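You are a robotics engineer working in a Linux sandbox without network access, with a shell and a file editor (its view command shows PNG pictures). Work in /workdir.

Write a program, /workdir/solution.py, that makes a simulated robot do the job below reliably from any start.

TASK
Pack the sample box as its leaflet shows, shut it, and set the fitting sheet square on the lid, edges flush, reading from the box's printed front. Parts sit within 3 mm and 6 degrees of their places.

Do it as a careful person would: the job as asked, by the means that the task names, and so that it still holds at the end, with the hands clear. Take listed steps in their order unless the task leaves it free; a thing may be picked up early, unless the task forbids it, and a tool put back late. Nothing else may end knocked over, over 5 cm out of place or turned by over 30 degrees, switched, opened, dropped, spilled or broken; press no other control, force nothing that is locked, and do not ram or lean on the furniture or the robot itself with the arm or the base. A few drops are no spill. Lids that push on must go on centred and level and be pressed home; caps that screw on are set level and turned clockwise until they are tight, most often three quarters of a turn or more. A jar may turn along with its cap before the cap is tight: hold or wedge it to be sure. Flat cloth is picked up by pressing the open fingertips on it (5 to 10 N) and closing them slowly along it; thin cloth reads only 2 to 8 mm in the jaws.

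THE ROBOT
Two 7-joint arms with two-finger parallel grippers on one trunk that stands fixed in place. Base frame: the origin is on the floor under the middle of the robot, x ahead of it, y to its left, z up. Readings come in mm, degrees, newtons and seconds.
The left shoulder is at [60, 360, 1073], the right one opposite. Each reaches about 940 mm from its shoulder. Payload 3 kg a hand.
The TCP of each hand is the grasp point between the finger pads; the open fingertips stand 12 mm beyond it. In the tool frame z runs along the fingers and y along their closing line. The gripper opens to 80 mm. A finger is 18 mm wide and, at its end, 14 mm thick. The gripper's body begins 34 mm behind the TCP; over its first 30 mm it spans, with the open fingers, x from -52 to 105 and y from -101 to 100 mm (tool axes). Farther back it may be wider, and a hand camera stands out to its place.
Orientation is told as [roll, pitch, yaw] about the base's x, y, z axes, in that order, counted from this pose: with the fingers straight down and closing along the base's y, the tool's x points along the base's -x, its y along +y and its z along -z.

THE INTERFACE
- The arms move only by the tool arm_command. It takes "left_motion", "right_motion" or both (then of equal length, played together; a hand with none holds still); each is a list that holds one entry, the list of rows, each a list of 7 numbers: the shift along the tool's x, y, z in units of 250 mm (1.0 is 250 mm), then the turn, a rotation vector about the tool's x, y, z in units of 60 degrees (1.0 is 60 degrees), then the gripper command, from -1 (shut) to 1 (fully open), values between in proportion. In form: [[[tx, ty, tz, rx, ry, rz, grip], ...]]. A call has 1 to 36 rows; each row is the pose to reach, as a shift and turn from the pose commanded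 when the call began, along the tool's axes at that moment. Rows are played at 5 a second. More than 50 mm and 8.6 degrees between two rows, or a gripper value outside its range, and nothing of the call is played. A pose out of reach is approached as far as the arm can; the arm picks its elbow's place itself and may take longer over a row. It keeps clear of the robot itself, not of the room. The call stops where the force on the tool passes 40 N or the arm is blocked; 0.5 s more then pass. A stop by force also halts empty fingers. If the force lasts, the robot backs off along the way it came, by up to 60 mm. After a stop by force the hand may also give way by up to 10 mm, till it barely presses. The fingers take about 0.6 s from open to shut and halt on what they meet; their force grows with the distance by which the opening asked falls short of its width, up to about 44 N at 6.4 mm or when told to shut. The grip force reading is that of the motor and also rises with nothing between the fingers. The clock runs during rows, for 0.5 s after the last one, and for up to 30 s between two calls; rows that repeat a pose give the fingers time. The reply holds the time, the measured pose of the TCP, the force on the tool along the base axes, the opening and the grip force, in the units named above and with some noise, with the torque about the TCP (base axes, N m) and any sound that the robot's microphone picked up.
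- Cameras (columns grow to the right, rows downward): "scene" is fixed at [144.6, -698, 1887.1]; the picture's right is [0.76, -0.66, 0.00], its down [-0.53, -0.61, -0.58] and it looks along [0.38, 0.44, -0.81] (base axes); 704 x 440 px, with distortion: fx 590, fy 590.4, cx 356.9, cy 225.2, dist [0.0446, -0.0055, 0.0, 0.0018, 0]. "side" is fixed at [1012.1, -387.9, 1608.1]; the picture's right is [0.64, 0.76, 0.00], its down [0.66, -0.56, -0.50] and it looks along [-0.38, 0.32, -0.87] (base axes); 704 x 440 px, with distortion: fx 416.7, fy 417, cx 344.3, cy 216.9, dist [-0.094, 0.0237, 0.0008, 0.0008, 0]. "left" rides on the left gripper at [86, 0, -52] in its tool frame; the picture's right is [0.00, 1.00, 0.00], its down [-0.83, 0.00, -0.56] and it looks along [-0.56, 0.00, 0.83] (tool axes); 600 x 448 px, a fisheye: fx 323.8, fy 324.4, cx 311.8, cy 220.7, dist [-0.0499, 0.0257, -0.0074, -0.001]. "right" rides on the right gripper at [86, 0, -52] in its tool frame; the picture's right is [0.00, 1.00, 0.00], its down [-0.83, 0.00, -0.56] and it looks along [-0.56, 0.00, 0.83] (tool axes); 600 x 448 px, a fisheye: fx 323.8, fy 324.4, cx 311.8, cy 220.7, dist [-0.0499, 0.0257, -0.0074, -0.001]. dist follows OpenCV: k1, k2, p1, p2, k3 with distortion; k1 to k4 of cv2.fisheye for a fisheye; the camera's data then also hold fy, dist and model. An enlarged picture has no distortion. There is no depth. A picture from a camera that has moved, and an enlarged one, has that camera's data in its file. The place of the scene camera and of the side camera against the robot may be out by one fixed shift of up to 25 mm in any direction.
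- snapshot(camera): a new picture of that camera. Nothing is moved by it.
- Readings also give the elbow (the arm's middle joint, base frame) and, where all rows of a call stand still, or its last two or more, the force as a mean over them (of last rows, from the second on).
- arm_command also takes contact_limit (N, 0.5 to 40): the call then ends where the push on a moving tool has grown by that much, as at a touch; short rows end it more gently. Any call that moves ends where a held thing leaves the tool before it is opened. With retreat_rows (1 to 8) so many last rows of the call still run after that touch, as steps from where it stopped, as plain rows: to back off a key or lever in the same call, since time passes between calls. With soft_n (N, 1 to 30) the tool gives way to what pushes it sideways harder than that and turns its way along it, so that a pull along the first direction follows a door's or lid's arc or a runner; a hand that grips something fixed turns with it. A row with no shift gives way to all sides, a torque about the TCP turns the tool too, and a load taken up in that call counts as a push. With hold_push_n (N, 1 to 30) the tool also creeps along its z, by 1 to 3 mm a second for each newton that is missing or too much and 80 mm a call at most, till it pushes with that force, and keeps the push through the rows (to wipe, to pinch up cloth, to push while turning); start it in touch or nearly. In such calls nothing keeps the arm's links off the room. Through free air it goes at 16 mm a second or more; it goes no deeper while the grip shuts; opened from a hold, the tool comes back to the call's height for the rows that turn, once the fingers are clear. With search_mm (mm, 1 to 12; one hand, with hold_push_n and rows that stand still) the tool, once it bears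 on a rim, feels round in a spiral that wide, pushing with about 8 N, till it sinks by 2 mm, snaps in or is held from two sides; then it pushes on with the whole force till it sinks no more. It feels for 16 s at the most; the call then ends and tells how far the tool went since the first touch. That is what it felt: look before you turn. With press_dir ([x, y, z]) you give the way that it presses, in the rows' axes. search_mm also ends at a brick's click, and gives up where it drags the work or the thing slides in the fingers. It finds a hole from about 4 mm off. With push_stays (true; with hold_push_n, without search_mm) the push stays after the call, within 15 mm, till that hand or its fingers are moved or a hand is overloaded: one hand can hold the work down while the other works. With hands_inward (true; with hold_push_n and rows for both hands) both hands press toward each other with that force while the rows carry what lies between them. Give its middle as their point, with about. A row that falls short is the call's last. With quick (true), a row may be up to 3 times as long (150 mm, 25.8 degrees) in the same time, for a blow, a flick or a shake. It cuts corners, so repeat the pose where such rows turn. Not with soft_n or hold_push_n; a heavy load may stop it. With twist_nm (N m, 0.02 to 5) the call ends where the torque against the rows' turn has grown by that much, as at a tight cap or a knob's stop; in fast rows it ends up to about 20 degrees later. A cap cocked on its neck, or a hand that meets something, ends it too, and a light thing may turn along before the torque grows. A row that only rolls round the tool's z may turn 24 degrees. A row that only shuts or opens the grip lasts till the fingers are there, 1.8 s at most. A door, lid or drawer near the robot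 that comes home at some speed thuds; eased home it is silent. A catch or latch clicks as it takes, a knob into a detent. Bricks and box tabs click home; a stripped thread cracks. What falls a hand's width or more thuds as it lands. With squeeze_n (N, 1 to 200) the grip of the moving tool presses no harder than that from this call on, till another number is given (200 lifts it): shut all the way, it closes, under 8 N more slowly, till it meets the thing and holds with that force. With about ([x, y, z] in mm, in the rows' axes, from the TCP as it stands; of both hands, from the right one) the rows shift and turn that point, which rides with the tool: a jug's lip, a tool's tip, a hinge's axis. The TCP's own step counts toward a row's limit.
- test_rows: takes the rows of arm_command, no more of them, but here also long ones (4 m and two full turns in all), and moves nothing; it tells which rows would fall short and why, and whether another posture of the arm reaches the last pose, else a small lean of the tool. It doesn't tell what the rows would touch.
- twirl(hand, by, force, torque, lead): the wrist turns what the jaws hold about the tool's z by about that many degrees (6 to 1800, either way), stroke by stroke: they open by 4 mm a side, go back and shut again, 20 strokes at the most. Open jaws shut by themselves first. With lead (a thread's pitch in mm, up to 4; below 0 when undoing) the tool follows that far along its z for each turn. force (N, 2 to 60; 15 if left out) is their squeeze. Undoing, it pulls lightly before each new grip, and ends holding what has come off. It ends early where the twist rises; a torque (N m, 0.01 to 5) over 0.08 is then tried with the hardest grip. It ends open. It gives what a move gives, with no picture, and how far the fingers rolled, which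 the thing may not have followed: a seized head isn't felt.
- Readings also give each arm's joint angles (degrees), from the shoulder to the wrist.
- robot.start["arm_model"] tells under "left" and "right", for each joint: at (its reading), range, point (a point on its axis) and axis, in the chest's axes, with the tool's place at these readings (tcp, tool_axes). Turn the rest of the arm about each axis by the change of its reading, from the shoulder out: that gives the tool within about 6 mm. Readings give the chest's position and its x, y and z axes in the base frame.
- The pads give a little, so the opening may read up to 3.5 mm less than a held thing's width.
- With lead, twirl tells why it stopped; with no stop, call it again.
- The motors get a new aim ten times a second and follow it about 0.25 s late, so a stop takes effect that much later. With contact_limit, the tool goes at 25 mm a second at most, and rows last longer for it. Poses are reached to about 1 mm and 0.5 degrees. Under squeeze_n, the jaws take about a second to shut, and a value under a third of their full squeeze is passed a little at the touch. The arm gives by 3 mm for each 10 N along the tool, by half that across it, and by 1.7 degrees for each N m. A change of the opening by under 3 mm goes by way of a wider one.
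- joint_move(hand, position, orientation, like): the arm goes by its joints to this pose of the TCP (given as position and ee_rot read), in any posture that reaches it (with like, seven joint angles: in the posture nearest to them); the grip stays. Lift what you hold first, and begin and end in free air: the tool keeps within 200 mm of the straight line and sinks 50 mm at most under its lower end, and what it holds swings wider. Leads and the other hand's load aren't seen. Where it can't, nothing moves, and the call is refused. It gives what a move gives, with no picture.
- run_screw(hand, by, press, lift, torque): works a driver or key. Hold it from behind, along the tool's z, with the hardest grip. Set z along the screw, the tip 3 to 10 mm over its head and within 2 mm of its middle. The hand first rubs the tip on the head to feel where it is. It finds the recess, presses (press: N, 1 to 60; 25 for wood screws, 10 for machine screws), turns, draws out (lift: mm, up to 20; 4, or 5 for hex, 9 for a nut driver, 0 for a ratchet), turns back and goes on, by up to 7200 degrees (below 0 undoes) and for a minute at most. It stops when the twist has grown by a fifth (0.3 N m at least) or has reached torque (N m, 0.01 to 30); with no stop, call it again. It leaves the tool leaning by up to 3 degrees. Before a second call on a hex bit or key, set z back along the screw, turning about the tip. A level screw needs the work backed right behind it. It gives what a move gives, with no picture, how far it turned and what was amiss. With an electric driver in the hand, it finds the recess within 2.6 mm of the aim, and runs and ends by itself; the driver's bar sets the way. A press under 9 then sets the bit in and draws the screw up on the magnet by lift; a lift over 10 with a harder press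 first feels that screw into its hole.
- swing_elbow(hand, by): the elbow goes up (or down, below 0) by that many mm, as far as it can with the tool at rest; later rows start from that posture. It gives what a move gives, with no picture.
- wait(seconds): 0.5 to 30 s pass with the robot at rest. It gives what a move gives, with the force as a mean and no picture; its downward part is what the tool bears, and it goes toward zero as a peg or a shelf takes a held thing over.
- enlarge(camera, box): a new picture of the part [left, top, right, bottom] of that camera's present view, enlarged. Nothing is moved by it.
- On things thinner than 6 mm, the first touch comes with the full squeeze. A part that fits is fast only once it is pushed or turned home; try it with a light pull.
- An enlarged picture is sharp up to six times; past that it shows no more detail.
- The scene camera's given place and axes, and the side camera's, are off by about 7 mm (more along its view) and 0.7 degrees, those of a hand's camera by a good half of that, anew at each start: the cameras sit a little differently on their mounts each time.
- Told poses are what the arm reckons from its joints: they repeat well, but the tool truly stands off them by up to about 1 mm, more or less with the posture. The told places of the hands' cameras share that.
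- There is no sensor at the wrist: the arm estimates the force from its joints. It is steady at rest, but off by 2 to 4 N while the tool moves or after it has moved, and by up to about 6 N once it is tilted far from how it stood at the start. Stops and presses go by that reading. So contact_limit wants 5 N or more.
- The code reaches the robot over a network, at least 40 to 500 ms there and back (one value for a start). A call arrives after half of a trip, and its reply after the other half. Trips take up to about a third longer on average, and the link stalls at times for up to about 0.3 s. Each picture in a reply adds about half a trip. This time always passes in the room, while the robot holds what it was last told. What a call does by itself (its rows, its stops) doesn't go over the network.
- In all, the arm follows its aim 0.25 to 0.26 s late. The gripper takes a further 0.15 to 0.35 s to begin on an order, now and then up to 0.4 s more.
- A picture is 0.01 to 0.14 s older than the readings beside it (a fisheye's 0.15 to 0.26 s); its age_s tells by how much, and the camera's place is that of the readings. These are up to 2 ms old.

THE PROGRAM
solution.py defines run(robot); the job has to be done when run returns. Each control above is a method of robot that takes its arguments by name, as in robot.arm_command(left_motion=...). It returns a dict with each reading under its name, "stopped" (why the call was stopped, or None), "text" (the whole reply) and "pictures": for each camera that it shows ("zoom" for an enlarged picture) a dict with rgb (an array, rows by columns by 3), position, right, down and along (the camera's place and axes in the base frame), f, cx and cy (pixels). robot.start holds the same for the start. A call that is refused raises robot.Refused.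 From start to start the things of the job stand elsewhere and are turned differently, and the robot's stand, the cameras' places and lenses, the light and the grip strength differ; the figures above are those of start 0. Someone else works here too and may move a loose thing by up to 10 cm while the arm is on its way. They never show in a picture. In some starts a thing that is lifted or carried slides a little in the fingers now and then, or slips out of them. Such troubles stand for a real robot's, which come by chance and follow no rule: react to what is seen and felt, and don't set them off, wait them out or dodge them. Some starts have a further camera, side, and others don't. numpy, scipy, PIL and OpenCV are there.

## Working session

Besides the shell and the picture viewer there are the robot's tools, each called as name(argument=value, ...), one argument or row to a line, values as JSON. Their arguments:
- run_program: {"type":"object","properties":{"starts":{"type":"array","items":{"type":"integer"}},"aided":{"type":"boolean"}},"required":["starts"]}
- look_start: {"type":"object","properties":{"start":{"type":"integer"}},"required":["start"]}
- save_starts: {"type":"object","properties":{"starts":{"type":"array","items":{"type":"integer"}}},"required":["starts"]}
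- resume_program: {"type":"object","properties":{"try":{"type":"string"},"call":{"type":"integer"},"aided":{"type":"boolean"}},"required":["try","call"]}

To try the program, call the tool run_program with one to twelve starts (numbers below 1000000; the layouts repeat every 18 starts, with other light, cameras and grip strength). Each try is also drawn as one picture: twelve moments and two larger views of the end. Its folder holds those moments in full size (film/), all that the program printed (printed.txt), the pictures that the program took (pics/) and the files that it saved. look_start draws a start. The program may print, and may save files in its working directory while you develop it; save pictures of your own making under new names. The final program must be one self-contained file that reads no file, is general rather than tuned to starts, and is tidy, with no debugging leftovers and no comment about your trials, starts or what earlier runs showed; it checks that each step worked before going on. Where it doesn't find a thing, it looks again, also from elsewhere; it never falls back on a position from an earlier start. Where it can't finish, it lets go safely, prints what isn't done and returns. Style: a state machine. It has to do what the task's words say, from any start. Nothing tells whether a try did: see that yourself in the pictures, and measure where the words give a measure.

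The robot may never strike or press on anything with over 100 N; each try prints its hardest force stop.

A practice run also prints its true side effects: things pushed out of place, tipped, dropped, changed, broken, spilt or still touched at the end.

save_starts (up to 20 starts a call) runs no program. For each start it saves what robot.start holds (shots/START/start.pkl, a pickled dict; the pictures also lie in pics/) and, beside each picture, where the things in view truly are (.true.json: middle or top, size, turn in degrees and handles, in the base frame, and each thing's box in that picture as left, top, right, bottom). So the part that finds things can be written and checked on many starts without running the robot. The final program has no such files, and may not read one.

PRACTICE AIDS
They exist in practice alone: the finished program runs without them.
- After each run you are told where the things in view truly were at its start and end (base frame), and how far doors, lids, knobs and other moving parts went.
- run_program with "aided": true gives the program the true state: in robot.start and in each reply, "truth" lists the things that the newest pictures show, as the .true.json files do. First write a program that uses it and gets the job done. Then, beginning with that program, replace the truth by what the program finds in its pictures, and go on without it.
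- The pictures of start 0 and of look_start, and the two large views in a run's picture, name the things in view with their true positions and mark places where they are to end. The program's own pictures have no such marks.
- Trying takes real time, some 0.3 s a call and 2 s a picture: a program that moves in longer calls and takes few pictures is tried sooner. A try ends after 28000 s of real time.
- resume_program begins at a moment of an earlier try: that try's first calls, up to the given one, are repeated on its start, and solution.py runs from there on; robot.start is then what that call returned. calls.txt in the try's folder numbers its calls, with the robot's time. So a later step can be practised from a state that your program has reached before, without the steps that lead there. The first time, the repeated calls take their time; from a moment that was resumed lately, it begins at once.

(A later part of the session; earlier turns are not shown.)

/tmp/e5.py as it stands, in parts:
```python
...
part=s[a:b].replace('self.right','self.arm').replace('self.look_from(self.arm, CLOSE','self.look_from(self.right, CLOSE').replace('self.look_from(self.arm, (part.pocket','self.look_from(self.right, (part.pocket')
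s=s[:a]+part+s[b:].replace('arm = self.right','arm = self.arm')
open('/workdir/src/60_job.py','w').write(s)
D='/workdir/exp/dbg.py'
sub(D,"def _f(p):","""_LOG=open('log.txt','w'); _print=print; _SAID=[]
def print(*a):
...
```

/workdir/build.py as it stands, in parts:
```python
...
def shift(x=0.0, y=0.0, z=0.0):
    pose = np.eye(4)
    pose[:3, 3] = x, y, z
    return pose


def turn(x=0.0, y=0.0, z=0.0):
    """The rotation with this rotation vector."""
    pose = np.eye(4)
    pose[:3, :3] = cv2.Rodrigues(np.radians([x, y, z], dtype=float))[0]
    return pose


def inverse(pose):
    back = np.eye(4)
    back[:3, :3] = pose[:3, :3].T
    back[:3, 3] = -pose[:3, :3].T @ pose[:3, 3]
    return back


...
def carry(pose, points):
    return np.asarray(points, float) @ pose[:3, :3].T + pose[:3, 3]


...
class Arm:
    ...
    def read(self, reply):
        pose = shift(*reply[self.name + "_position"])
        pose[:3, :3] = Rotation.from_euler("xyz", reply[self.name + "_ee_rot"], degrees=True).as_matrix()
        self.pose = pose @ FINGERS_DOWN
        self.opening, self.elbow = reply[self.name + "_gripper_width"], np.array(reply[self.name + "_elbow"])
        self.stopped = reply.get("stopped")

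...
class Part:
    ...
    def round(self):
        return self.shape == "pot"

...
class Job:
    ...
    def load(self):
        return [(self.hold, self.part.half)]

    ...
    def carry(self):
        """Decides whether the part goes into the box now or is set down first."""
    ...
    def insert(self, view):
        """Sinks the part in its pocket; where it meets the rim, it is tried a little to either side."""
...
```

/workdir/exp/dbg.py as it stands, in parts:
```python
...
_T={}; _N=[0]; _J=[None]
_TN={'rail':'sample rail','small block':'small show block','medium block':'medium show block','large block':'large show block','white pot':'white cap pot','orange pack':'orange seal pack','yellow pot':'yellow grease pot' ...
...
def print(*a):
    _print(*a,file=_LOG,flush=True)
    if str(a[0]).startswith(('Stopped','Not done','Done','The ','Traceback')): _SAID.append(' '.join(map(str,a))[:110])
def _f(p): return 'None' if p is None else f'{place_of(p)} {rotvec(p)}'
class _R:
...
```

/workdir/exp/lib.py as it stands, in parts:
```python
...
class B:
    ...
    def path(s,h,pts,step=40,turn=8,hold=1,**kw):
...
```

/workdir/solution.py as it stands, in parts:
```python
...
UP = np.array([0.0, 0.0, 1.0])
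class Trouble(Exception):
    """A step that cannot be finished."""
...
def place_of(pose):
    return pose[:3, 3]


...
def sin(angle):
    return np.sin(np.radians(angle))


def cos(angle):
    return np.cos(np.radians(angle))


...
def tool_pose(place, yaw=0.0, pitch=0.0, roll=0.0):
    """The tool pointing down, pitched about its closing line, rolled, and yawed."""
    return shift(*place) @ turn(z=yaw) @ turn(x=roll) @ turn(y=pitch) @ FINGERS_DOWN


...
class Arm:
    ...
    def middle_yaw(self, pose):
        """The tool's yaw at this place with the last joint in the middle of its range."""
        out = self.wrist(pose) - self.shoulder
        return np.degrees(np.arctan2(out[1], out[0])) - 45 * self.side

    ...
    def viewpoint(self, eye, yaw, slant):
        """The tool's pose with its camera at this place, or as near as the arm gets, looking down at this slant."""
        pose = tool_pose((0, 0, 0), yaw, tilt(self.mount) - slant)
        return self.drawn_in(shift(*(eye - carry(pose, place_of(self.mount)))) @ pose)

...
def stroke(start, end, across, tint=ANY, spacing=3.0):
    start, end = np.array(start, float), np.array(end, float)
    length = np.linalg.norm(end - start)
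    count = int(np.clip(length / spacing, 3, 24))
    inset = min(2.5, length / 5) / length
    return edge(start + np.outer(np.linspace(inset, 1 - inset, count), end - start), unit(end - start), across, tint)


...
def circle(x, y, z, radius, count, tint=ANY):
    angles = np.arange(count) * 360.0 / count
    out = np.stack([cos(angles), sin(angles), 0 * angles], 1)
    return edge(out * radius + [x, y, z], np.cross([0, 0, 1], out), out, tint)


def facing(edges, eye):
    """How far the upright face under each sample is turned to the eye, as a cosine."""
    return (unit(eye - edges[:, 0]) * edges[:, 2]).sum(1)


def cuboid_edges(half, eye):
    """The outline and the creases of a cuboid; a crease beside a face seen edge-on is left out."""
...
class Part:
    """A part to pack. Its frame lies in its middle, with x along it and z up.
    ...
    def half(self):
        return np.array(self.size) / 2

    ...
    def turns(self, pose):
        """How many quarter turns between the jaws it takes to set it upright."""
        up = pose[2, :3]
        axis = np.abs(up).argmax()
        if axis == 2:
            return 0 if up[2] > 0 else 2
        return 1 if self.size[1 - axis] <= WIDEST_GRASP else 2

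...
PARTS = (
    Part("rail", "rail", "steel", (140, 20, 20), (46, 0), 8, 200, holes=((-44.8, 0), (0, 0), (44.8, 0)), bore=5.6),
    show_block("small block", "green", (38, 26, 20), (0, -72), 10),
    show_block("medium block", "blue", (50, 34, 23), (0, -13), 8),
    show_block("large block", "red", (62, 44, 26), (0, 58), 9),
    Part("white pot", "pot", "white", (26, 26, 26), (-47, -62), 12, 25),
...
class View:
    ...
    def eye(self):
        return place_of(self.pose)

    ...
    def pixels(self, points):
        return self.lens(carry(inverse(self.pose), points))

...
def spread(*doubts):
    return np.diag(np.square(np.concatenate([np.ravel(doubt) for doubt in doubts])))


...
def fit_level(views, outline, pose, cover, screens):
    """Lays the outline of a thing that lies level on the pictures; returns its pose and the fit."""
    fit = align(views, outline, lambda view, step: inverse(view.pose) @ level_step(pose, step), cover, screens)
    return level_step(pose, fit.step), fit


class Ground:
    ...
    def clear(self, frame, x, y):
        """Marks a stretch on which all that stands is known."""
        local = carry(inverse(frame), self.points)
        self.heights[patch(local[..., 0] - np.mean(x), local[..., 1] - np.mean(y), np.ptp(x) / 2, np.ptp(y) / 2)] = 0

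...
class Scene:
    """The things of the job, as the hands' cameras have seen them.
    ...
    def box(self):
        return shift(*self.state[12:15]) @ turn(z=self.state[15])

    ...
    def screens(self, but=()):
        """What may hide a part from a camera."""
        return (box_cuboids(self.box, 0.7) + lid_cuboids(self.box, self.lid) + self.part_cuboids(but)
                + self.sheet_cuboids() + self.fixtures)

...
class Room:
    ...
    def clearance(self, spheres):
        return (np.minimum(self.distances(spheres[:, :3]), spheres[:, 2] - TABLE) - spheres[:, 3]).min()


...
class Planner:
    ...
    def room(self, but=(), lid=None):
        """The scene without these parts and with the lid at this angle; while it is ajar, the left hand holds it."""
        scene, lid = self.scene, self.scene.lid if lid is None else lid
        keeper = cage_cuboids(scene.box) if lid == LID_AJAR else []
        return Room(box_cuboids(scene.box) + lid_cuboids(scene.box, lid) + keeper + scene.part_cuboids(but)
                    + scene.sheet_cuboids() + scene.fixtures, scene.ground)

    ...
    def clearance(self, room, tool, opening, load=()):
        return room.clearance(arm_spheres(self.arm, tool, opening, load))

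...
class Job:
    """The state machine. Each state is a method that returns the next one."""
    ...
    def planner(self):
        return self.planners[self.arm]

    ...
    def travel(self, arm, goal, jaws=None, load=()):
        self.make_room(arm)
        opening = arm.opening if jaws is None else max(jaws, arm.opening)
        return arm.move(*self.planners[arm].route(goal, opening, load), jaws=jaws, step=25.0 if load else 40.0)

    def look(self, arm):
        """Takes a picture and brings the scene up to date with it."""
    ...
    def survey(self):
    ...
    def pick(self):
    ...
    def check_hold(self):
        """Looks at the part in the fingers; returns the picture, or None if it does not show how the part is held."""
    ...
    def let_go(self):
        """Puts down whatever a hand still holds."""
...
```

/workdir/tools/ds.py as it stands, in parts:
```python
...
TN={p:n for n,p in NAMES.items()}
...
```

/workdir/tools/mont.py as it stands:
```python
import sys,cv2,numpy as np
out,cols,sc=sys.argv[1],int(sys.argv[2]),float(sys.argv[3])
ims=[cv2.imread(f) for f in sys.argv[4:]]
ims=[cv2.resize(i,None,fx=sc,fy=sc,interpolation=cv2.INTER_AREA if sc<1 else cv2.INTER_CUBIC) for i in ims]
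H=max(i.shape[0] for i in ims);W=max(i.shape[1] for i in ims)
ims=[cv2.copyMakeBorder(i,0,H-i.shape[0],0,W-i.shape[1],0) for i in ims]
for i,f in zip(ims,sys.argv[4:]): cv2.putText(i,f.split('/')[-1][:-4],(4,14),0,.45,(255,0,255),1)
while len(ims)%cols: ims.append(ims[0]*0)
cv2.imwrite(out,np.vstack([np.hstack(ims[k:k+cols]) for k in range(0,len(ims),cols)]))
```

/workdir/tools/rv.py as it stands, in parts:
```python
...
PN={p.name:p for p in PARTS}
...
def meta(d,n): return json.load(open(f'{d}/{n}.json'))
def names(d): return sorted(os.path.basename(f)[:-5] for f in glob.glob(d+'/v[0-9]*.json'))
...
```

View /tmp/a.png

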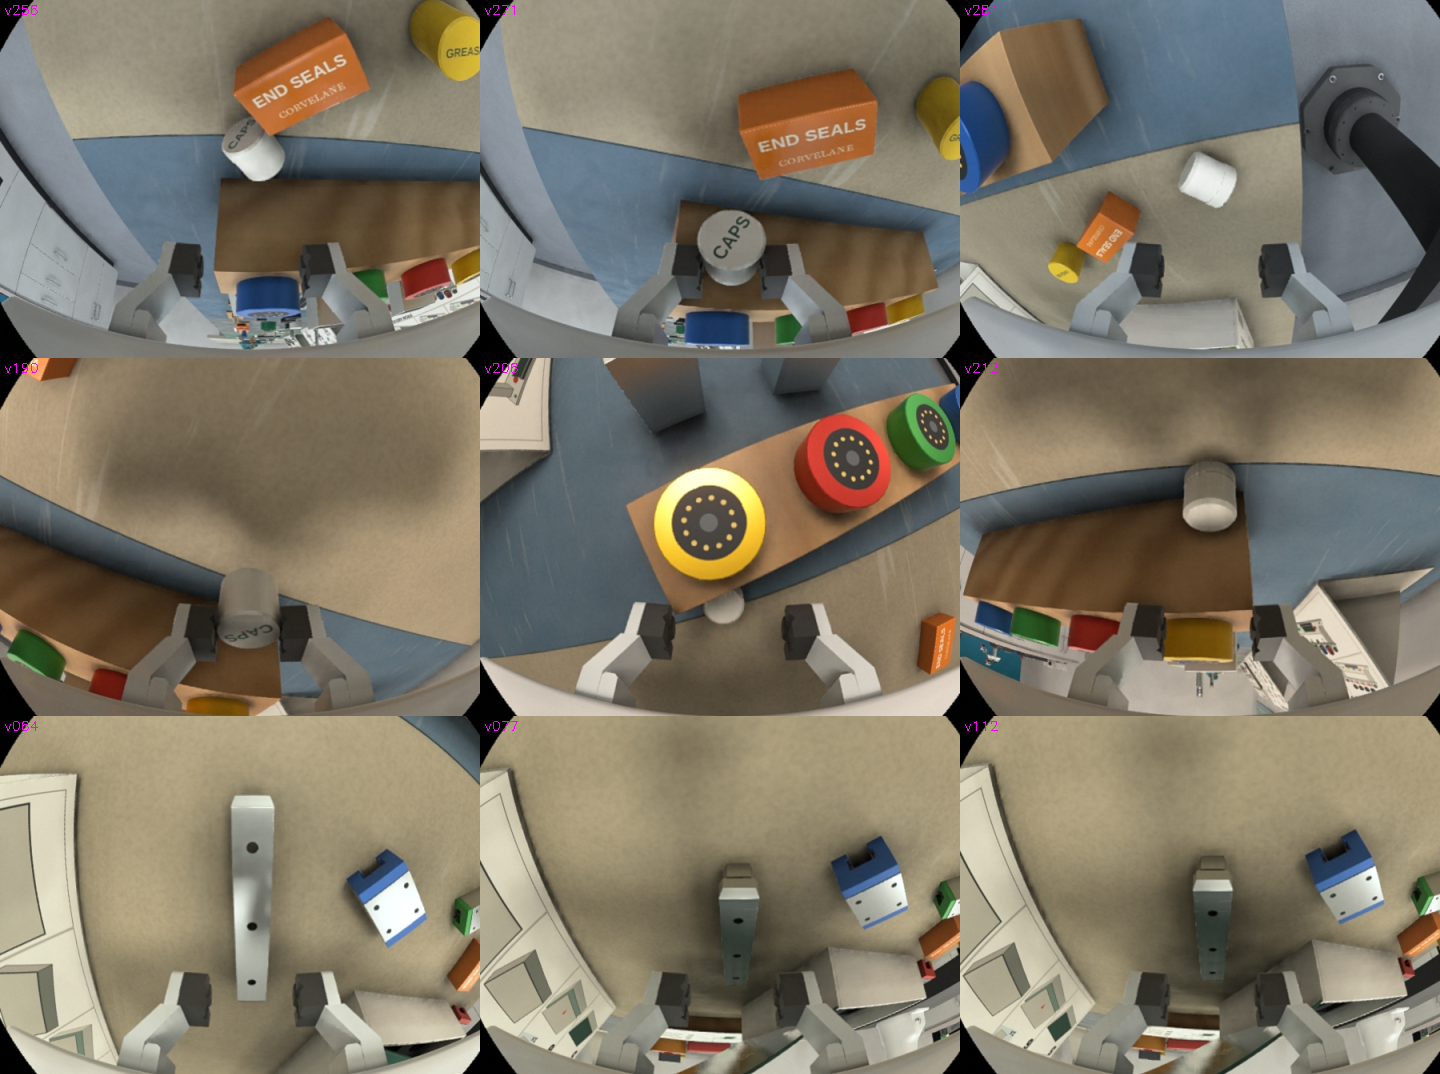

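```bash
cd /workdir; cat > tools/slips.py <<'E'
import sys,re; sys.path.insert(0,'/workdir/tools')
from rv import *
for d in sorted(glob.glob('/workdir/runs/0[2-9][0-9]_start*')):
    if not os.path.exists(d+'/log.txt') or int(d.split('/')[-1][:3])<int(sys.argv[1]): continue
    L=open(d+'/log.txt').read().split('\n'); N=names(d)
    for i,l in enumerate(L):
        if 'slipped out' in l:
            n=int(re.match(r'#(\d+)',L[i-1]).group(1)); part=l.split('The ')[1].split(' slipped')[0]
            st=[x for x in L[:i] if re.match(r'#\d+ t=\d+ (pack|set_aside|close_on)',x)][-1][:40]
            stop=[x for x in L[i-5:i] if 'STOP' in x]
            b=[x for x in N if int(x[1:])<=n][-1]; a=[x for x in N if int(x[1:])>n]
            m=meta(d,b); box=shift(*m['state'][12:15])@turn(z=m['state'][15]); out=None
            for x in a:
                t=[t for t in meta(d,x)['truth'] or [] if t['name']==TN[PN[part]]]
                if t: out=t[0]; break
            print(d[-11:],part,'|',st,'|',stop and stop[-1][2:22],'| from',carry(inverse(box),np.array(m['tool'])[:3,3]).round(),'to',out and carry(inverse(box),out['centre']).round(),x,{k:v for k,v in out.items() if k not in('name','centre','box','boxes')} if out else '')
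E
python3 tools/slips.py 20
```

```text
/025_start4 medium block | #128 t=257 close_on  44 [-0.  0. -0.] ja | #135 STOP stopped in | from [ -81. -169.   82.] to [ -83. -167.   11.] v139 {'size': [50.0, 34.0, 23.0], 'yaw': 135.0, 'tilt': 0, 'foot_top_z': [730.0, 753.0]}
/025_start4 medium block | #150 t=286 pack medium block r | #151 STOP stopped in | from [ -85. -167.   61.] to [ -53. -126.   17.] v155 {'size': [50.0, 34.0, 23.0], 'yaw': -176.0, 'tilt': 90, 'foot_top_z': [730.0, 764.0]}
/027_start9 medium block | #122 t=257 set_aside medium block r | #124 STOP in row 6 ( | from [ -26. -287.   62.] to [ -37. -234.   11.] v128 {'size': [50.0, 34.0, 23.0], 'yaw': -106.0, 'tilt': 0, 'foot_top_z': [730.0, 753.0]}
/027_start9 orange pack | #215 t=398 set_aside orange pack r | #217 STOP in row 26  | from [ 100. -158.   63.] to [  76. -195.   13.] v221 {'size': [50.0, 28.0, 24.0], 'yaw': -51.0, 'tilt': 0, 'foot_top_z': [730.0, 754.0]}
028_start10 rail | #35 t=67 pack rail r | #36 STOP in row 7 (r | from [ 142. -295.   58.] to [ 157. -297.   10.] v040 {'size': [140.0, 20.0, 20.0], 'yaw': -85.0, 'tilt': 90, 'foot_top_z': [730.0, 750.0]}
028_start10 white pot | #190 t=289 pack white pot r | #191 STOP in row 10  | from [  64. -308.   65.] to [  86. -354.   13.] v195 {'size': [26.0, 26.0, 26.0], 'yaw': -177.0, 'tilt': 180, 'foot_top_z': [730.0, 756.0]}
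/028_start2 medium block | #119 t=192 pack medium block r | #120 STOP in row 7 ( | from [ -43. -249.   63.] to [ -57. -220.   11.] v124 {'size': [50.0, 34.0, 23.0], 'yaw': 69.0, 'tilt': 0, 'foot_top_z': [730.0, 753.0]}
/028_start7 medium block | #74 t=124 close_on  -33 [ 0. -0. -0.] ja | #81 STOP in row 6 (r | from [ -89. -257.   82.] to [ -87. -252.   11.] v085 {'size': [50.0, 34.0, 23.0], 'yaw': 156.0, 'tilt': 0, 'foot_top_z': [730.0, 753.0]}
/028_start7 white pot | #247 t=447 pack white pot r | #248 STOP in row 14  | from [ -86. -278.   61.] to [ -22. -291.   13.] v252 {'size': [26.0, 26.0, 26.0], 'yaw': 32.0, 'tilt': 90, 'foot_top_z': [725.0, 761.0]}
```

```bash
cd /workdir; sed -n '/#35 t/,/Packed the rail/p' runs/028_start10/log.txt | cut -c1-150; rm -f /tmp/a.png; ls runs/028_start10/v0[4-7]*.png | tr '\n' ' '; ls runs/025_start4/v1[5-7]*.png | tr '\n' ' '
```

```text
#35 t=67 pack rail r
  #36 STOP in row 7 (right hand): the held thing left the tool; the commanded 
  #36 short right [317.82 169.12] joints [-2.3, 44.8, 8.1, 79.4, -6.6, 56.5, 96.9] F [-0.1, -1.6, -0.1] w 0.0
#36 t=69 withdraw 
#36 t=69 dropped 
The rail slipped out of the fingers.
#37 t=71 search rail r
   find rail False v040
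   find rail [ 158. -296.   10.] v042
#42 t=80 pick rail r
   v045 no box
   find rail False v045
#45 t=83 search rail r
   find rail [ 157. -316.   10.] v048
#48 t=89 pick rail r
   v051 no box
   find rail [ 159. -296.   10.] v051
   v054 no box
#54 t=98 close_on  95 [-0. -0.  0.] jaws 29.0 out [0. 0. 1.]
   grip 20.0
   v062 no box
   v062 held w 19.8 d None 
#63 t=110 set_aside rail r
   elbow [-7.0, 58.9, 15.6, 71.1, -16.9, 52.4, -83.0]
   parking [ 165. -225.   10.] [ 0.    0.   53.52] (np.float64(64.7), array([ 0.,  0., -0.]))
   v067 no box
   v067 held w 19.8 d None 
   find rail False v073
#73 t=123 search rail r
   find rail False v076
   find white pot [  71. -311.   13.] v078
   find rail [ 134. -265.   10.] v078
#78 t=132 pick rail r
   v084 no box
#87 t=140 close_on  79 [-0.  0. -0.] jaws 42.39954260045712 out [0. 0. 1.]
   grip 19.8
   v095 no box
   v095 held w 19.8 d [-0.79  0.78  0.08] [-0.08  0.12 -0.13] 
#95 t=150 pack rail r
   v097 held w 19.8 d [ 0.03  0.08 -0.03] [-0.01 -0.02 -0.03] in box [ 1.47  2.29 47.94] [-10.04   0.04   0.33]
   v100 held w 19.8 d [-0.61 -0.05 -0.07] [ 0.02  0.18 -0.04] in box [ 0.87  0.87 15.83] [-10.02   0.26  -0.13]
   v103 held w 19.8 d [ 0.   -0.03 -0.01] [0.01 0.01 0.  ] in box [-0.2   0.52  2.84] [-10.37   0.32  -0.13]
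   v107 pocket True [-0.96 -0.93 -0.04] [ 0.01 -0.   -0.  ]
Packed the rail.
runs/028_start10/v040.png runs/028_start10/v042.png runs/028_start10/v045.png runs/028_start10/v048.png runs/028_start10/v051.png runs/028_start10/v054.png runs/028_start10/v062.png runs/028_start10/v067.png runs/028_start10/v073.png runs/028_start10/v076.png runs/028_start10/v078.png runs/025_start4/v150.png runs/025_start4/v155.png runs/025_start4/v157.png runs/025_start4/v159.png runs/025_start4/v161.png 
```

```bash
cd /workdir; R=runs/028_start10; python3 tools/mont.py /tmp/a.png 3 0.8 $R/v045.png $R/v054.png $R/v062.png $R/v067.png $R/v073.png $R/v084.png; python3 - <<'E'
import json
for n in (62,67,73,76,78,84):
    print(n,[ (t['centre'],t['yaw'],t['tilt']) for t in json.load(open(f'/workdir/runs/028_start10/v{n:03d}.json'))['truth'] if 'rail' in t['name']])
E
```

```text
62 [([811.0, -369.0, 757.0], -86.0, 90)]
67 [([776.0, -295.0, 757.0], -115.0, 90)]
73 [([773.0, -297.0, 740.0], -115.0, 90)]
76 [([773.0, -297.0, 740.0], -115.0, 90)]
78 [([773.0, -297.0, 740.0], -115.0, 90)]
84 [([773.0, -297.0, 740.0], -115.0, 90)]
```

View /tmp/a.png

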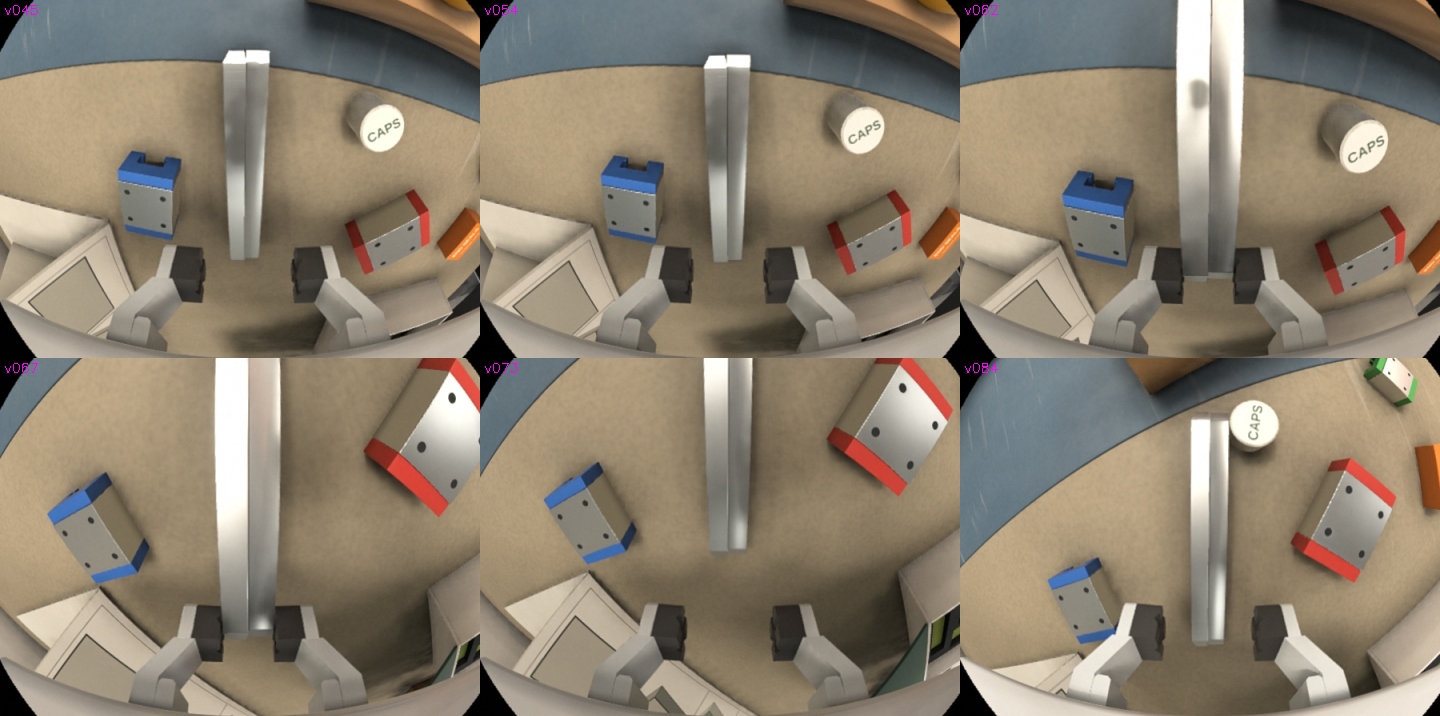

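```bash
cd /workdir; cat mk.sh; cat > exp/flip1.py <<'E'
exec(open('/workdir/exp/dbg.py').read()) if False else None
def _cyl(half,eye):
    r,z=half[0]-0.3,half[2]; found=[]
    for s in (1,-1):
        c=circle(0,0,s*z,r,32); found.append(c if s*eye[2]>z else c[facing(c,eye)>0.1])
    d=np.hypot(*eye[:2])
    if d>3*r:
        for w in (1,-1):
            a=np.degrees(np.arctan2(eye[1],eye[0])+w*np.arccos(r/d)); o=np.array([cos(a),sin(a),0]); found.append(stroke(o*r-UP*z,o*r+UP*z,o))
    return found
def _outl(p,eye): return np.concatenate(_cyl(p.half,eye) if p.round else cuboid_edges(p.half-0.2,eye))
def _fitp(s,part,pose,views,doubt=2.5):
    pose,fit=fit_level(views,part.outline,pose,spread(doubt,doubt,0.4,0.01 if part.round and abs(pose[2,2])>.9 else 60*doubt/part.size[0]+1),s.screens([part]))
    return pose
def run(robot):
    j=_J[0]=Job(_R(robot)); sc=j.scene; j.survey(); Part.outline=_outl; Scene.fit_part=_fitp
    rec=[]
    def shots(p,fake):
        at=place_of(sc.loose[p]); base=j.right.middle_yaw(tool_pose(at))
        for k,(yaw,sl,dist) in enumerate(((-100,35,190),(-10,35,190),(80,35,190),(0,0,200))):
            yaw+=base; eye=at+dist*np.array([-sin(sl)*cos(yaw),-sin(sl)*sin(yaw),cos(sl)])
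            t=j.right.viewpoint(eye,yaw,sl)
            if j.planner.clearance(j.planner.room(),t,80)<5: t=shift(z=60)@t
            j.travel(j.right,t,80.); v=j.look(j.right); rec.append(dict(view=v.name,part=p.name,pose=(sc.loose[p]@fake).tolist()))
            c=v.pixels(place_of(sc.loose[p])); h=110 if p.shape=='rail' else 65
            if k in (0,2):
                z=j.robot.enlarge(camera='right',box=[int(max(c[0]-h,0)),int(max(c[1]-h,0)),int(min(c[0]+h,599)),int(min(c[1]+h,447))])['pictures']['zoom']; cv2.imwrite('z'+v.name+'.png',z['rgb'][:,:,::-1])
        print('  truth',_T.get(_TN[p.name]),'mine',_f(sc.loose[p]@fake)); json.dump(rec,open('rests.json','w'))
    order=[PARTS[i] for i in ORDER[round(sc.box[1,3])%2*0]]
    for p in order:
        fake=np.eye(4)
        try:
            for rnd in range(2):
                sc.loose[p]=sc.loose[p]@turn(x=180); fake=turn(x=180)@fake
                for _ in range(4):
                    if p.turns(sc.loose[p])==0: break
                    j.part=p; j.planner.verdicts.clear(); j.attempts.clear(); st=j.pick()
                    if st!=j.carry: print('pick failed'); continue
                    j.check_hold(); st=j.set_aside
                    while st==j.set_aside: st=st()
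                    if st!=j.choose: raise Trouble('dropped')
                    if rnd==0 or p.turns(sc.loose[p]): shots(p,fake)
        except Exception: print(traceback.format_exc()); j.let_go()
    _print('ok')
ORDER=[[2,4,5,0]]
E
cat src/*.py exp/dbg.py exp/flip1.py > solution.py
```

```text
cd /workdir
python3 - "$@" <<'P'
import sys,glob
parts=[open(f).read().strip('\n') for f in sorted(glob.glob('src/*.py'))]
open('build.py','w').write('\n\n\n'.join(parts)+'\n')
parts+=[open(f'exp/{n}.py').read().strip('\n') for n in sys.argv[1:]]
open('solution.py','w').write('\n\n\n'.join(parts)+'\n')
P
python3 -m py_compile solution.py
```

run_program(
  starts=[8],
  aided=true,
)

```text
start 8: the program ran to its end; ended at 1117 s after 601 calls; force stops 0; side effects: none; picture: runs/029_start8/film.png
truly, at the start (base frame, mm): white sample box middle [621.0, -32.0, 759.0], turned -83.0 degrees; sample rail middle [794.0, -274.0, 740.0], turned 100.0 degrees; large show block middle [716.0, -212.0, 743.0], turned -67.0 degrees; medium show block middle [510.0, -344.0, 741.0], turned 4.0 degrees; small show block middle [621.0, -208.0, 740.0], turned 87.0 degrees; yellow grease pot middle [496.0, -194.0, 744.0], turned -152.0 degrees; white cap pot middle [637.0, -328.0, 743.0], turned 80.0 degrees; orange seal pack middle [569.0, -259.0, 742.0], turned 96.0 degrees; fitting sheet middle [659.0, 192.0, 765.0], turned 5.0 degrees; sheet rest middle [659.0, 192.0, 747.0], turned -79.0 degrees; sample box lid middle [766.0, -13.0, 827.0], turned to 150.0 degrees (shut 0.0, open 150.0); green magnet head middle [634.0, -438.0, 781.0], turned -90.0 degrees; blue camera head middle [572.0, -438.0, 779.0], turned -90.0 degrees; red probe head middle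 [696.0, -438.0, 775.0], turned -90.0 degrees; tool block middle [665.0, -438.0, 763.0], turned -90.0 degrees; yellow nozzle head middle [758.0, -438.0, 776.0], turned -90.0 degrees
truly, at the end (base frame, mm): white sample box middle [621.0, -32.0, 759.0], turned -83.0 degrees; sample rail middle [788.0, -272.0, 740.0], turned 99.0 degrees; large show block middle [716.0, -212.0, 743.0], turned -67.0 degrees; medium show block middle [498.0, -377.0, 741.0], turned -173.0 degrees; small show block middle [621.0, -208.0, 740.0], turned 87.0 degrees; yellow grease pot middle [496.0, -194.0, 744.0], turned -152.0 degrees; white cap pot middle [456.0, -273.0, 743.0], turned -150.0 degrees; orange seal pack middle [546.0, -267.0, 742.0], turned -83.0 degrees; fitting sheet middle [659.0, 192.0, 765.0], turned 5.0 degrees; yellow nozzle head middle [758.0, -438.0, 776.0], turned -90.0 degrees; red probe head middle [696.0, -438.0, 775.0], turned -90.0 degrees; tool block middle [665.0, -438.0, 763.0], turned -90.0 degrees; green magnet head middle [634.0, -438.0, 781.0], turned -90.0 degrees; sample box lid middle [766.0, -13.0, 827.0], turned to 150.0 degrees (shut 0.0, open 150.0); blue camera head middle [572.0, -438.0, 779.0], turned -90.0 degrees; sample box leaflet middle [989.0, -170.0, 863.0], turned -81.0 degrees
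truly, parts that move: sample box lid turns from 0 (shut) to 150 (open) degrees: 150 at the start, 150 to 150 on the way, 150 at the end
ok
```

```bash
cd /workdir; grep -v "no box\|find " runs/029_start8/log.txt | cut -c1-260 | head -130
```

```text
#0 t=0 survey 
   fixtures 3
   fixtures 4
   v022 sheet [-217.6    66.45  -25.37] [ -0.    -0.   -92.54]
#22 t=38 pick medium block r
   elbow [-26.4, -36.7, 17.7, 147.5, 11.2, 68.4, -16.3]
#27 t=59 close_on  94 [ -0. -16.   0.] jaws 66.0 out [0. 0. 1.]
   grip 49.6
   v035 held w 49.6 d [-0.56  0.03  0.48] [ 0.1  -0.45 -0.09] 
#35 t=69 set_aside medium block r
   parking [-150. -300.   17.] [89.98 -2.13 -2.13] (np.float64(94.61346247065907), array([-0.07, 54.45,  0.  ]))
   v038 held w 49.6 d [-0.38  0.03  0.23] [ 0.03  0.21 -0.01] 
  truth {'name': 'medium show block', 'centre': [511.0, -344.0, 747.0], 'size': [50.0, 34.0, 23.0], 'yaw': 5.0, 'tilt': 90, 'foot_top_z': [730.0, 764.0]} mine [ 510.8  -344.16  747.04] [-89.93  -4.02   4.02]
#53 t=101 pick medium block r
   elbow [38.1, 26.5, -26.7, 119.3, -8.5, 65.4, -30.8]
#57 t=108 close_on  5 [0. 0. 0.] jaws 39.0 out [0. 0. 1.]
   grip 22.6
   v065 held w 22.6 d [ 0.28 -0.18  0.25] [ 0.08  0.37 -0.09] 
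#65 t=118 set_aside medium block r
   parking [-150. -300.   17.] [ 31.18 109.25 109.25] (np.float64(155.47448478818526), array([ 0.08, -0.37,  0.  ]))
   v068 held w 22.6 d [ 0.14 -0.02  0.21] [ 0.03 -0.37 -0.06] 
  #69 STOP in row 9 (right hand): the force on the tool changed by as much as 
  #69 short right [0.43 0.4 ] joints [-3.9, 22.8, 4.0, 144.6, -6.9, 12.8, -149.3] F [0.0, -0.5, -0.5] w 22.6
  truth {'name': 'medium show block', 'centre': [510.0, -349.0, 747.0], 'size': [50.0, 34.0, 23.0], 'yaw': 156.0, 'tilt': 90, 'foot_top_z': [730.0, 764.0]} mine [ 510.25 -348.81  746.67] [ -24.67 -113.76  113.76]
#83 t=155 pick medium block r
#86 t=158 close_on  66 [ 0. 48. -0.] jaws 66.0 out [0. 0. 1.]
   grip 49.9
   v094 held w 49.9 d [1.29 0.02 1.65] [ 0.07 -2.15 -0.08] 
#94 t=169 set_aside medium block r
   parking [-150.  -285.    11.5] [ 0.    0.   88.19] (np.float64(5.580274004695682), array([  0.11, -25.85,   0.  ]))
   v097 held w 49.9 d [-0.08  0.01  0.07] [-0.03 -0.64 -0.  ] in box [-272.67  150.5    15.01] [13.51 -0.25 -1.98]
  #98 short right [11.67  0.28] joints [-5.9, 30.5, 8.8, 157.2, 4.0, -32.5, -8.6] F [1.0, 1.2, -1.5] w 49.9
  truth {'name': 'medium show block', 'centre': [497.0, -333.0, 741.0], 'size': [50.0, 34.0, 23.0], 'yaw': 82.0, 'tilt': 180, 'foot_top_z': [730.0, 753.0]} mine [ 519.96 -336.18  741.48] [135.97 117.95   0.  ]
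#112 t=197 pick medium block r
   elbow [42.0, 27.9, -29.7, 119.2, -6.9, 64.5, -31.9]
#116 t=203 close_on  -8 [ -0. -16.  -0.] jaws 66.0 out [0. 0. 1.]
   grip 49.6
   v124 held w 49.6 d [ 1.33 -0.35  7.42] [ 0.05  3.05 -0.07] 
#124 t=214 set_aside medium block r
   parking [-150. -285.   17.] [ -16.16 -119.01  119.01] (np.float64(81.88935224482002), array([-0.06, 50.95,  0.  ]))
   v127 held w 49.6 d [ 1.29 -0.52  5.98] [ 0.03 -3.55  0.17] 
#127 t=221 set_aside medium block r
   elbow [26.8, 30.4, -6.6, 126.3, -46.4, 62.5, -24.9]
   parking [-150. -285.   17.] [ -16.11 -119.04  119.04] (np.float64(82.04769756262313), array([ 0.14, 54.5 , -0.  ]))
   v131 held w 49.6 d [-0.03  0.    0.02] [ 0.02 -0.16 -0.02] 
  truth {'name': 'medium show block', 'centre': [515.0, -294.0, 741.0], 'size': [50.0, 34.0, 23.0], 'yaw': 172.0, 'tilt': 0, 'foot_top_z': [730.0, 753.0]} mine [ 514.45 -323.29  746.82] [  -8.29 -123.29  123.29]
#146 t=250 pick medium block r
#152 t=257 close_on  82 [ -0. -24.   0.] jaws 66.0 out [0. 0. 1.]
   grip 0.0
pick failed
#161 t=269 pick medium block r
#164 t=271 close_on  82 [  0. -24.   0.] jaws 66.0 out [0. 0. 1.]
   grip 0.0
pick failed
#173 t=283 pick medium block r
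#176 t=285 close_on  82 [  0. -24.   0.] jaws 66.0 out [0. 0. 1.]
   grip 0.0
pick failed
#185 t=297 pick white pot r
#191 t=309 close_on  52 [-0. 48.  0.] jaws 42.0 out [0. 0. 1.]
   grip 25.1
   v199 held w 25.1 d None 
#200 t=321 set_aside white pot r
   parking [ -15. -255.   13.] [-119.63   15.07  119.63] (np.float64(172.67790714890654), array([  0., -22.,   0.]))
   v203 held w 24.8 d None 
  truth {'name': 'white cap pot', 'centre': [638.0, -292.0, 743.0], 'size': [26.0, 26.0, 26.0], 'yaw': -98.0, 'tilt': 90, 'foot_top_z': [725.0, 761.0]} mine [ 637.68 -291.9   741.96] [ 5.91 89.86 -5.91]
#219 t=356 pick white pot r
#222 t=361 close_on  -8 [  0. -16.  -0.] jaws 42.0 out [0. 0. 1.]
   grip 24.8
   v230 held w 24.8 d [ 0.31 -0.08  0.13] [0.02 0.29 0.01] 
#230 t=371 set_aside white pot r
   parking [ -15. -255.   13.] [  0.     0.   -15.73] (np.float64(-8.425211805531333), array([ 0.01, 53.71, -0.  ]))
   v233 held w 24.8 d [-1.94 -0.1   1.35] [0.02 0.02 0.01] in box [-193.89  -32.19   10.86] [ -17.92  -14.09 -104.42]
  truth {'name': 'white cap pot', 'centre': [644.0, -290.0, 743.0], 'size': [26.0, 26.0, 26.0], 'yaw': -48.0, 'tilt': 180, 'foot_top_z': [730.0, 756.0]} mine [ 643.42 -291.55  741.69] [179.51 -13.21  -0.  ]
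#248 t=399 pick white pot r
#251 t=407 close_on  52 [  0. -24.  -0.] jaws 42.0 out [0. 0. 1.]
   grip 24.8
   v259 held w 24.8 d [-1.36 -0.09 -1.23] [-0.01  6.63  0.01] in box [-199.5   -36.22   12.25] [ -68.01 -160.18   -3.7 ]
#259 t=418 set_aside white pot r
   parking [  15. -270.   13.] [ 11.01 -89.51  11.01] (np.float64(21.442977654172264), array([ 0.  , 45.37, -0.  ]))
   v262 held w 24.8 d [-2.22 -0.05  2.71] [ 0.02 -5.3  -0.01] 
#262 t=427 set_aside white pot r
   parking [-195. -210.   13.] [118.75 -16.6  118.75] (np.float64(171.47269859230775), array([ 0.  , 50.68, -0.  ]))
   v265 held w 24.8 d [ 0.17 -0.02  0.02] [-0.   -0.05  0.  ] in box [-147.01  149.46   12.9 ] [ 65.59 -87.71  51.33]
  truth {'name': 'white cap pot', 'centre': [453.0, -264.0, 743.0], 'size': [26.0, 26.0, 26.0], 'yaw': 82.0, 'tilt': 90, 'foot_top_z': [728.0, 758.0]} mine [ 453.37 -264.4   741.78] [122.81  -9.22 122.81]
#280 t=489 pick white pot r
#283 t=494 close_on  -8 [-0. 48. -0.] jaws 42.0 out [0. 0. 1.]
  #285 STOP in row 7 (right hand): the force on the tool changed by as much as 
  #285 short right [2.74 0.51] joints [39.8, 42.6, -31.7, 117.1, 32.2, 79.4, -7.5] F [-0.5, -1.6, 0.3] w 41.9
pick failed
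#287 t=499 pick white pot r
   elbow [20.5, 30.2, -12.4, 120.1, 17.6, 78.8, 4.1]
#291 t=505 close_on  -10 [-0. -0. -0.] jaws 42.0 out [0. 0. 1.]
   grip 24.5
   v299 held w 24.5 d [-3.45  0.01  1.12] [-0.    0.83  0.07] 
#299 t=516 set_aside white pot r
   parking [-195. -210.   13.] [-78.42  62.89  78.42] (np.float64(110.09040985993924), array([-0.  , -0.83, -0.  ]))
   v302 held w 24.5 d [-0.12 -0.04  0.06] [0.01 0.12 0.03] 
  truth {'name': 'white cap pot', 'centre': [456.0, -268.0, 743.0], 'size': [26.0, 26.0, 26.0], 'yaw': -161.0, 'tilt': 90, 'foot_top_z': [727.0, 758.0]} mine [ 456.09 -268.34  741.69] [-83.86  58.53  83.86]
#317 t=553 pick white pot r
#320 t=559 close_on  -71 [  0. -24.   0.] jaws 42.0 out [0. 0. 1.]
   grip 24.8
   v328 held w 24.8 d [ 0.69  0.04 -0.85] [-0.    1.9   0.01] 
#328 t=570 set_aside white pot r
   elbow [72.4, 25.3, -50.2, 152.5, -20.1, 13.8, 115.1]
   parking [-195. -210.   13.] [  0.     0.   -78.15] (np.float64(-70.7), array([ 0.01, 44.1 , -0.  ]))
   v332 held w 24.8 d [-0.14 -0.01  0.05] [ 0.   -0.16 -0.01] 
  #333 STOP in row 9 (right hand): the force on the tool changed by as much as 
  #333 short right [1.18 0.33] joints [-19.0, 30.4, 17.4, 137.6, 48.9, 43.8, 22.9] F [-0.8, 0.7, 0.1] w 24.8
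#337 t=584 pick orange pack r
  #338 test: right hand would fall short: row 5, 6, 7, 8 (row 5: joint 7 at its end (1 is at the shoulder); short by 4.0 mm and 73.0 degrees; another posture of the arm reac
  #339 test: right hand would fall short: row 5, 6, 7, 8 (row 5: joint 7 at its end (1 is at the shoulder); short by 4.0 mm and 73.0 degrees; another posture of the arm reac
  #340 test: right hand would fall short: row 5, 6, 7, 8 (row 5: joint 7 at its end (1 is at the shoulder); short by 3.0 mm and 73.0 degrees; another posture of the arm reac
  #341 test: right hand would fall short: row 5, 6, 7, 8 (row 5: joint 7 at its end (1 is at the shoulder); short by 4.0 mm and 70.0 degrees; another posture of the arm reac
#344 t=592 close_on  96 [ -0. -16.   0.] jaws 44.0 out [0. 0. 1.]
   grip 27.0
   v352 held w 27.0 d [-1.34  0.07  1.53] [-0.01 -0.74 -0.12] in box [-216.61   32.21    9.7 ] [-179.83    2.46   -1.54]
#352 t=603 set_aside orange pack r
   elbow [-8.9, 27.4, 15.3, 131.4, 23.1, 24.2, -112.4]
   parking [-105. -210.   12.] [174.45  44.35   0.  ] (np.float64(35.82846424345751), array([  0.03, -15.26,   0.  ]))
   v356 held w 27.0 d [ 0.29 -0.08  0.05] [ 0.02 -0.27  0.02] in box [-210.33   56.33   10.39] [154.55 -91.78   0.32]
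  truth {'name': 'orange seal pack', 'centre': [542.0, -255.0, 742.0], 'size': [50.0, 28.0, 24.0], 'yaw': 36.0, 'tilt': 0, 'foot_top_z': [730.0, 754.0]} mine [ 542.17 -255.25  740.49] [-0.   -0.   36.39]
#371 t=633 pick orange pack r
   elbow [39.9, 31.5, -19.4, 110.1, -10.4, 68.3, -30.7]
#375 t=639 close_on  36 [  0. -24.  -0.] jaws 44.0 out [0. 0. 1.]
   grip 27.0
   v383 held w 27.0 d [ 0.01 -0.01  0.23] [-0.1  -0.29  0.06] in box [-209.76   57.4     9.56] [154.68 -92.04   0.71]
#383 t=650 set_aside orange pack r
   elbow [-26.3, 31.3, 40.4, 146.1, 31.6, -14.8, -62.3]
   parking [-105. -210.   12.] [174.48  44.23   0.  ] (np.float64(36.04287632638531), array([ -0.12, -23.71,   0.  ]))
```

```bash
cd /workdir; grep -v "no box\|find \|elbow\|test:" runs/029_start8/log.txt | sed -e "s/'foot_top_z.*mine/mine/; s/'size': [^]]*\], //; s/np.float64//; s/in box.*//" | cut -c1-170 | sed -n '/#383/,$p'; ls runs/029_start8/zv*.png | wc -l; rm -f /tmp/a.png;  python3 tools/mont.py /tmp/a.png 6 0.42 $(ls runs/029_start8/zv*.png)
```

```text
#383 t=650 set_aside orange pack r
   parking [-105. -210.   12.] [174.48  44.23   0.  ] ((36.04287632638531), array([ -0.12, -23.71,   0.  ]))
   v387 held w 27.0 d [-0.1  -0.04  0.13] [-0.08  0.02  0.04] 
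  truth {'name': 'orange seal pack', 'centre': [543.0, -255.0, 742.0], 'yaw': 36.0, 'tilt': 0, mine [ 543.27 -254.54  740.76] [-0.   -0.   36.68]
#402 t=697 pick orange pack r
#406 t=703 close_on  37 [ -0. -24.   0.] jaws 44.00000000000001 out [0. 0. 1.]
   grip 27.0
   v414 held w 26.7 d [-0.59 -0.03 -0.01] [-0.01 -0.4  -0.01] 
#414 t=714 set_aside orange pack r
   parking [-105. -210.   12.] [173.99  46.14   0.  ] ((36.82308172289484), array([ -0. , -23.6,   0. ]))
   v417 held w 26.7 d [-0.    0.    0.06] [-0.02 -0.14  0.01] 
  #423 short right [13.22 26.45] joints [11.3, 32.3, 8.1, 109.3, 163.3, -32.7, -131.3] F [-0.5, -0.6, 0.2] w 79.7
  #426 short right [22.91 50.65] joints [5.5, 32.2, 12.7, 109.8, 163.4, -32.8, -147.8] F [-0.2, -0.3, -0.3] w 79.7
  #428 short right [ 32.78 121.97] joints [0.0, 32.7, 17.5, 109.7, 162.9, -32.8, -167.4] F [0.2, 0.0, 1.5] w 79.7
  #431 short right [51.49 57.9 ] joints [-0.2, 32.8, 17.7, 109.7, 162.7, -32.7, -167.7] F [0.1, -0.2, 0.8] w 79.7
  truth {'name': 'orange seal pack', 'centre': [541.0, -255.0, 742.0], 'yaw': 37.0, 'tilt': 0, mine [ 540.87 -254.25  740.64] [-0.   -0.   37.16]
#432 t=753 pick orange pack r
#435 t=757 close_on  37 [ -0. -24.  -0.] jaws 44.0 out [0. 0. 1.]
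   grip 26.7
   v443 held w 26.7 d [-0.78  0.01  0.36] [ 0.05 -0.29 -0.03] 
#443 t=768 set_aside orange pack r
   parking [-105. -225.   25.] [-127.22    0.13  127.22] ((7.350632169301317), array([-0.01, 58.29,  0.  ]))
   v446 held w 26.7 d [-0.24  0.08  0.23] [-0.02  0.06  0.04] 
  truth {'name': 'orange seal pack', 'centre': [549.0, -268.0, 755.0], 'yaw': -82.0, 'tilt': 90, mine [ 548.67 -268.21  753.67] [-6.31 89.84  6.31]
#461 t=799 pick orange pack r
#465 t=807 close_on  -172 [ -0. -16.  -0.] jaws 44.0 out [0. 0. 1.]
   grip 27.0
   v473 held w 27.0 d [-0.5   0.03  0.33] [-0.   -0.63 -0.  ] 
#473 t=818 set_aside orange pack r
   parking [-105. -225.   12.] [  0.     0.   -89.41] ((98.15004488273293), array([-0.  , 54.63, -0.  ]))
   v476 held w 27.0 d [-0.39  0.08  0.26] [-0.08  0.14 -0.01] 
#481 t=831 pick rail r
#485 t=838 close_on  100 [-0.  0.  0.] jaws 36.0 out [0. 0. 1.]
   grip 19.8
   v493 held w 19.8 d [-1.67  0.24 -0.66] [ 1.84  0.78 -0.26] 
#493 t=848 set_aside rail r
   parking [ 135. -255.   10.] [124.17 130.31   0.  ] ((100.05928258476804), array([ 1.85, -0.77, -0.  ]))
   v496 held w 19.8 d [-0.03  0.02  0.05] [ 0.03 -0.08  0.05] 
  truth {'name': 'sample rail', 'centre': [787.0, -272.0, 740.0], 'yaw': 100.0, 'tilt': 0, mine [ 787.81 -275.87  738.99] [ -0.    -0.   100.15]
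#511 t=904 pick rail r
#517 t=911 close_on  100 [-0. -0. -0.] jaws 36.0 out [0. 0. 1.]
   grip 19.8
   v525 held w 19.8 d [-5.26  0.11  0.84] [2.28 1.9  0.19] 
#525 t=921 set_aside rail r
   parking [ 135. -255.   10.] [124.43 130.07   0.  ] ((100.24058773359098), array([ 2.28, -1.91,  0.  ]))
   v528 held w 19.8 d [-0.06 -0.1   0.04] [0.02 0.   0.03] 
  truth {'name': 'sample rail', 'centre': [790.0, -272.0, 740.0], 'yaw': 99.0, 'tilt': 0, mine [ 788.14 -266.39  739.7 ] [-0.   -0.   99.09]
#543 t=978 pick rail r
#546 t=982 close_on  99 [-0.  0. -0.] jaws 36.0 out [0. 0. 1.]
   grip 19.8
   v554 held w 19.8 d [ 0.08 -0.01  1.56] [2.11 2.35 0.33] 
#554 t=992 set_aside rail r
   parking [ 135. -255.   10.] [125.46 129.07   0.  ] ((99.45657976662378), array([ 2.11, -2.35,  0.  ]))
   v557 held w 19.8 d [-0.04  0.   -0.  ] [ 0.    0.07 -0.06] 
  truth {'name': 'sample rail', 'centre': [790.0, -271.0, 740.0], 'yaw': 99.0, 'tilt': 0, mine [ 789.14 -271.27  739.  ] [-0.  -0.  98.6]
#572 t=1048 pick rail r
#575 t=1052 close_on  99 [-0.  0. -0.] jaws 36.0 out [0. 0. 1.]
   grip 19.8
   v583 held w 19.8 d [-1.39  0.21 -0.87] [ 1.6   0.55 -0.1 ] 
#583 t=1062 set_aside rail r
   parking [ 135. -255.   10.] [125.77 128.78   0.  ] ((98.72584528607625), array([ 1.6 , -0.55,  0.  ]))
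   v586 held w 19.8 d [ 0.02  0.01 -0.02] [ 0.02 -0.   -0.01] 
  truth {'name': 'sample rail', 'centre': [788.0, -272.0, 740.0], 'yaw': 99.0, 'tilt': 0, mine [ 786.99 -266.53  739.68] [-0.   -0.   98.73]
32
```

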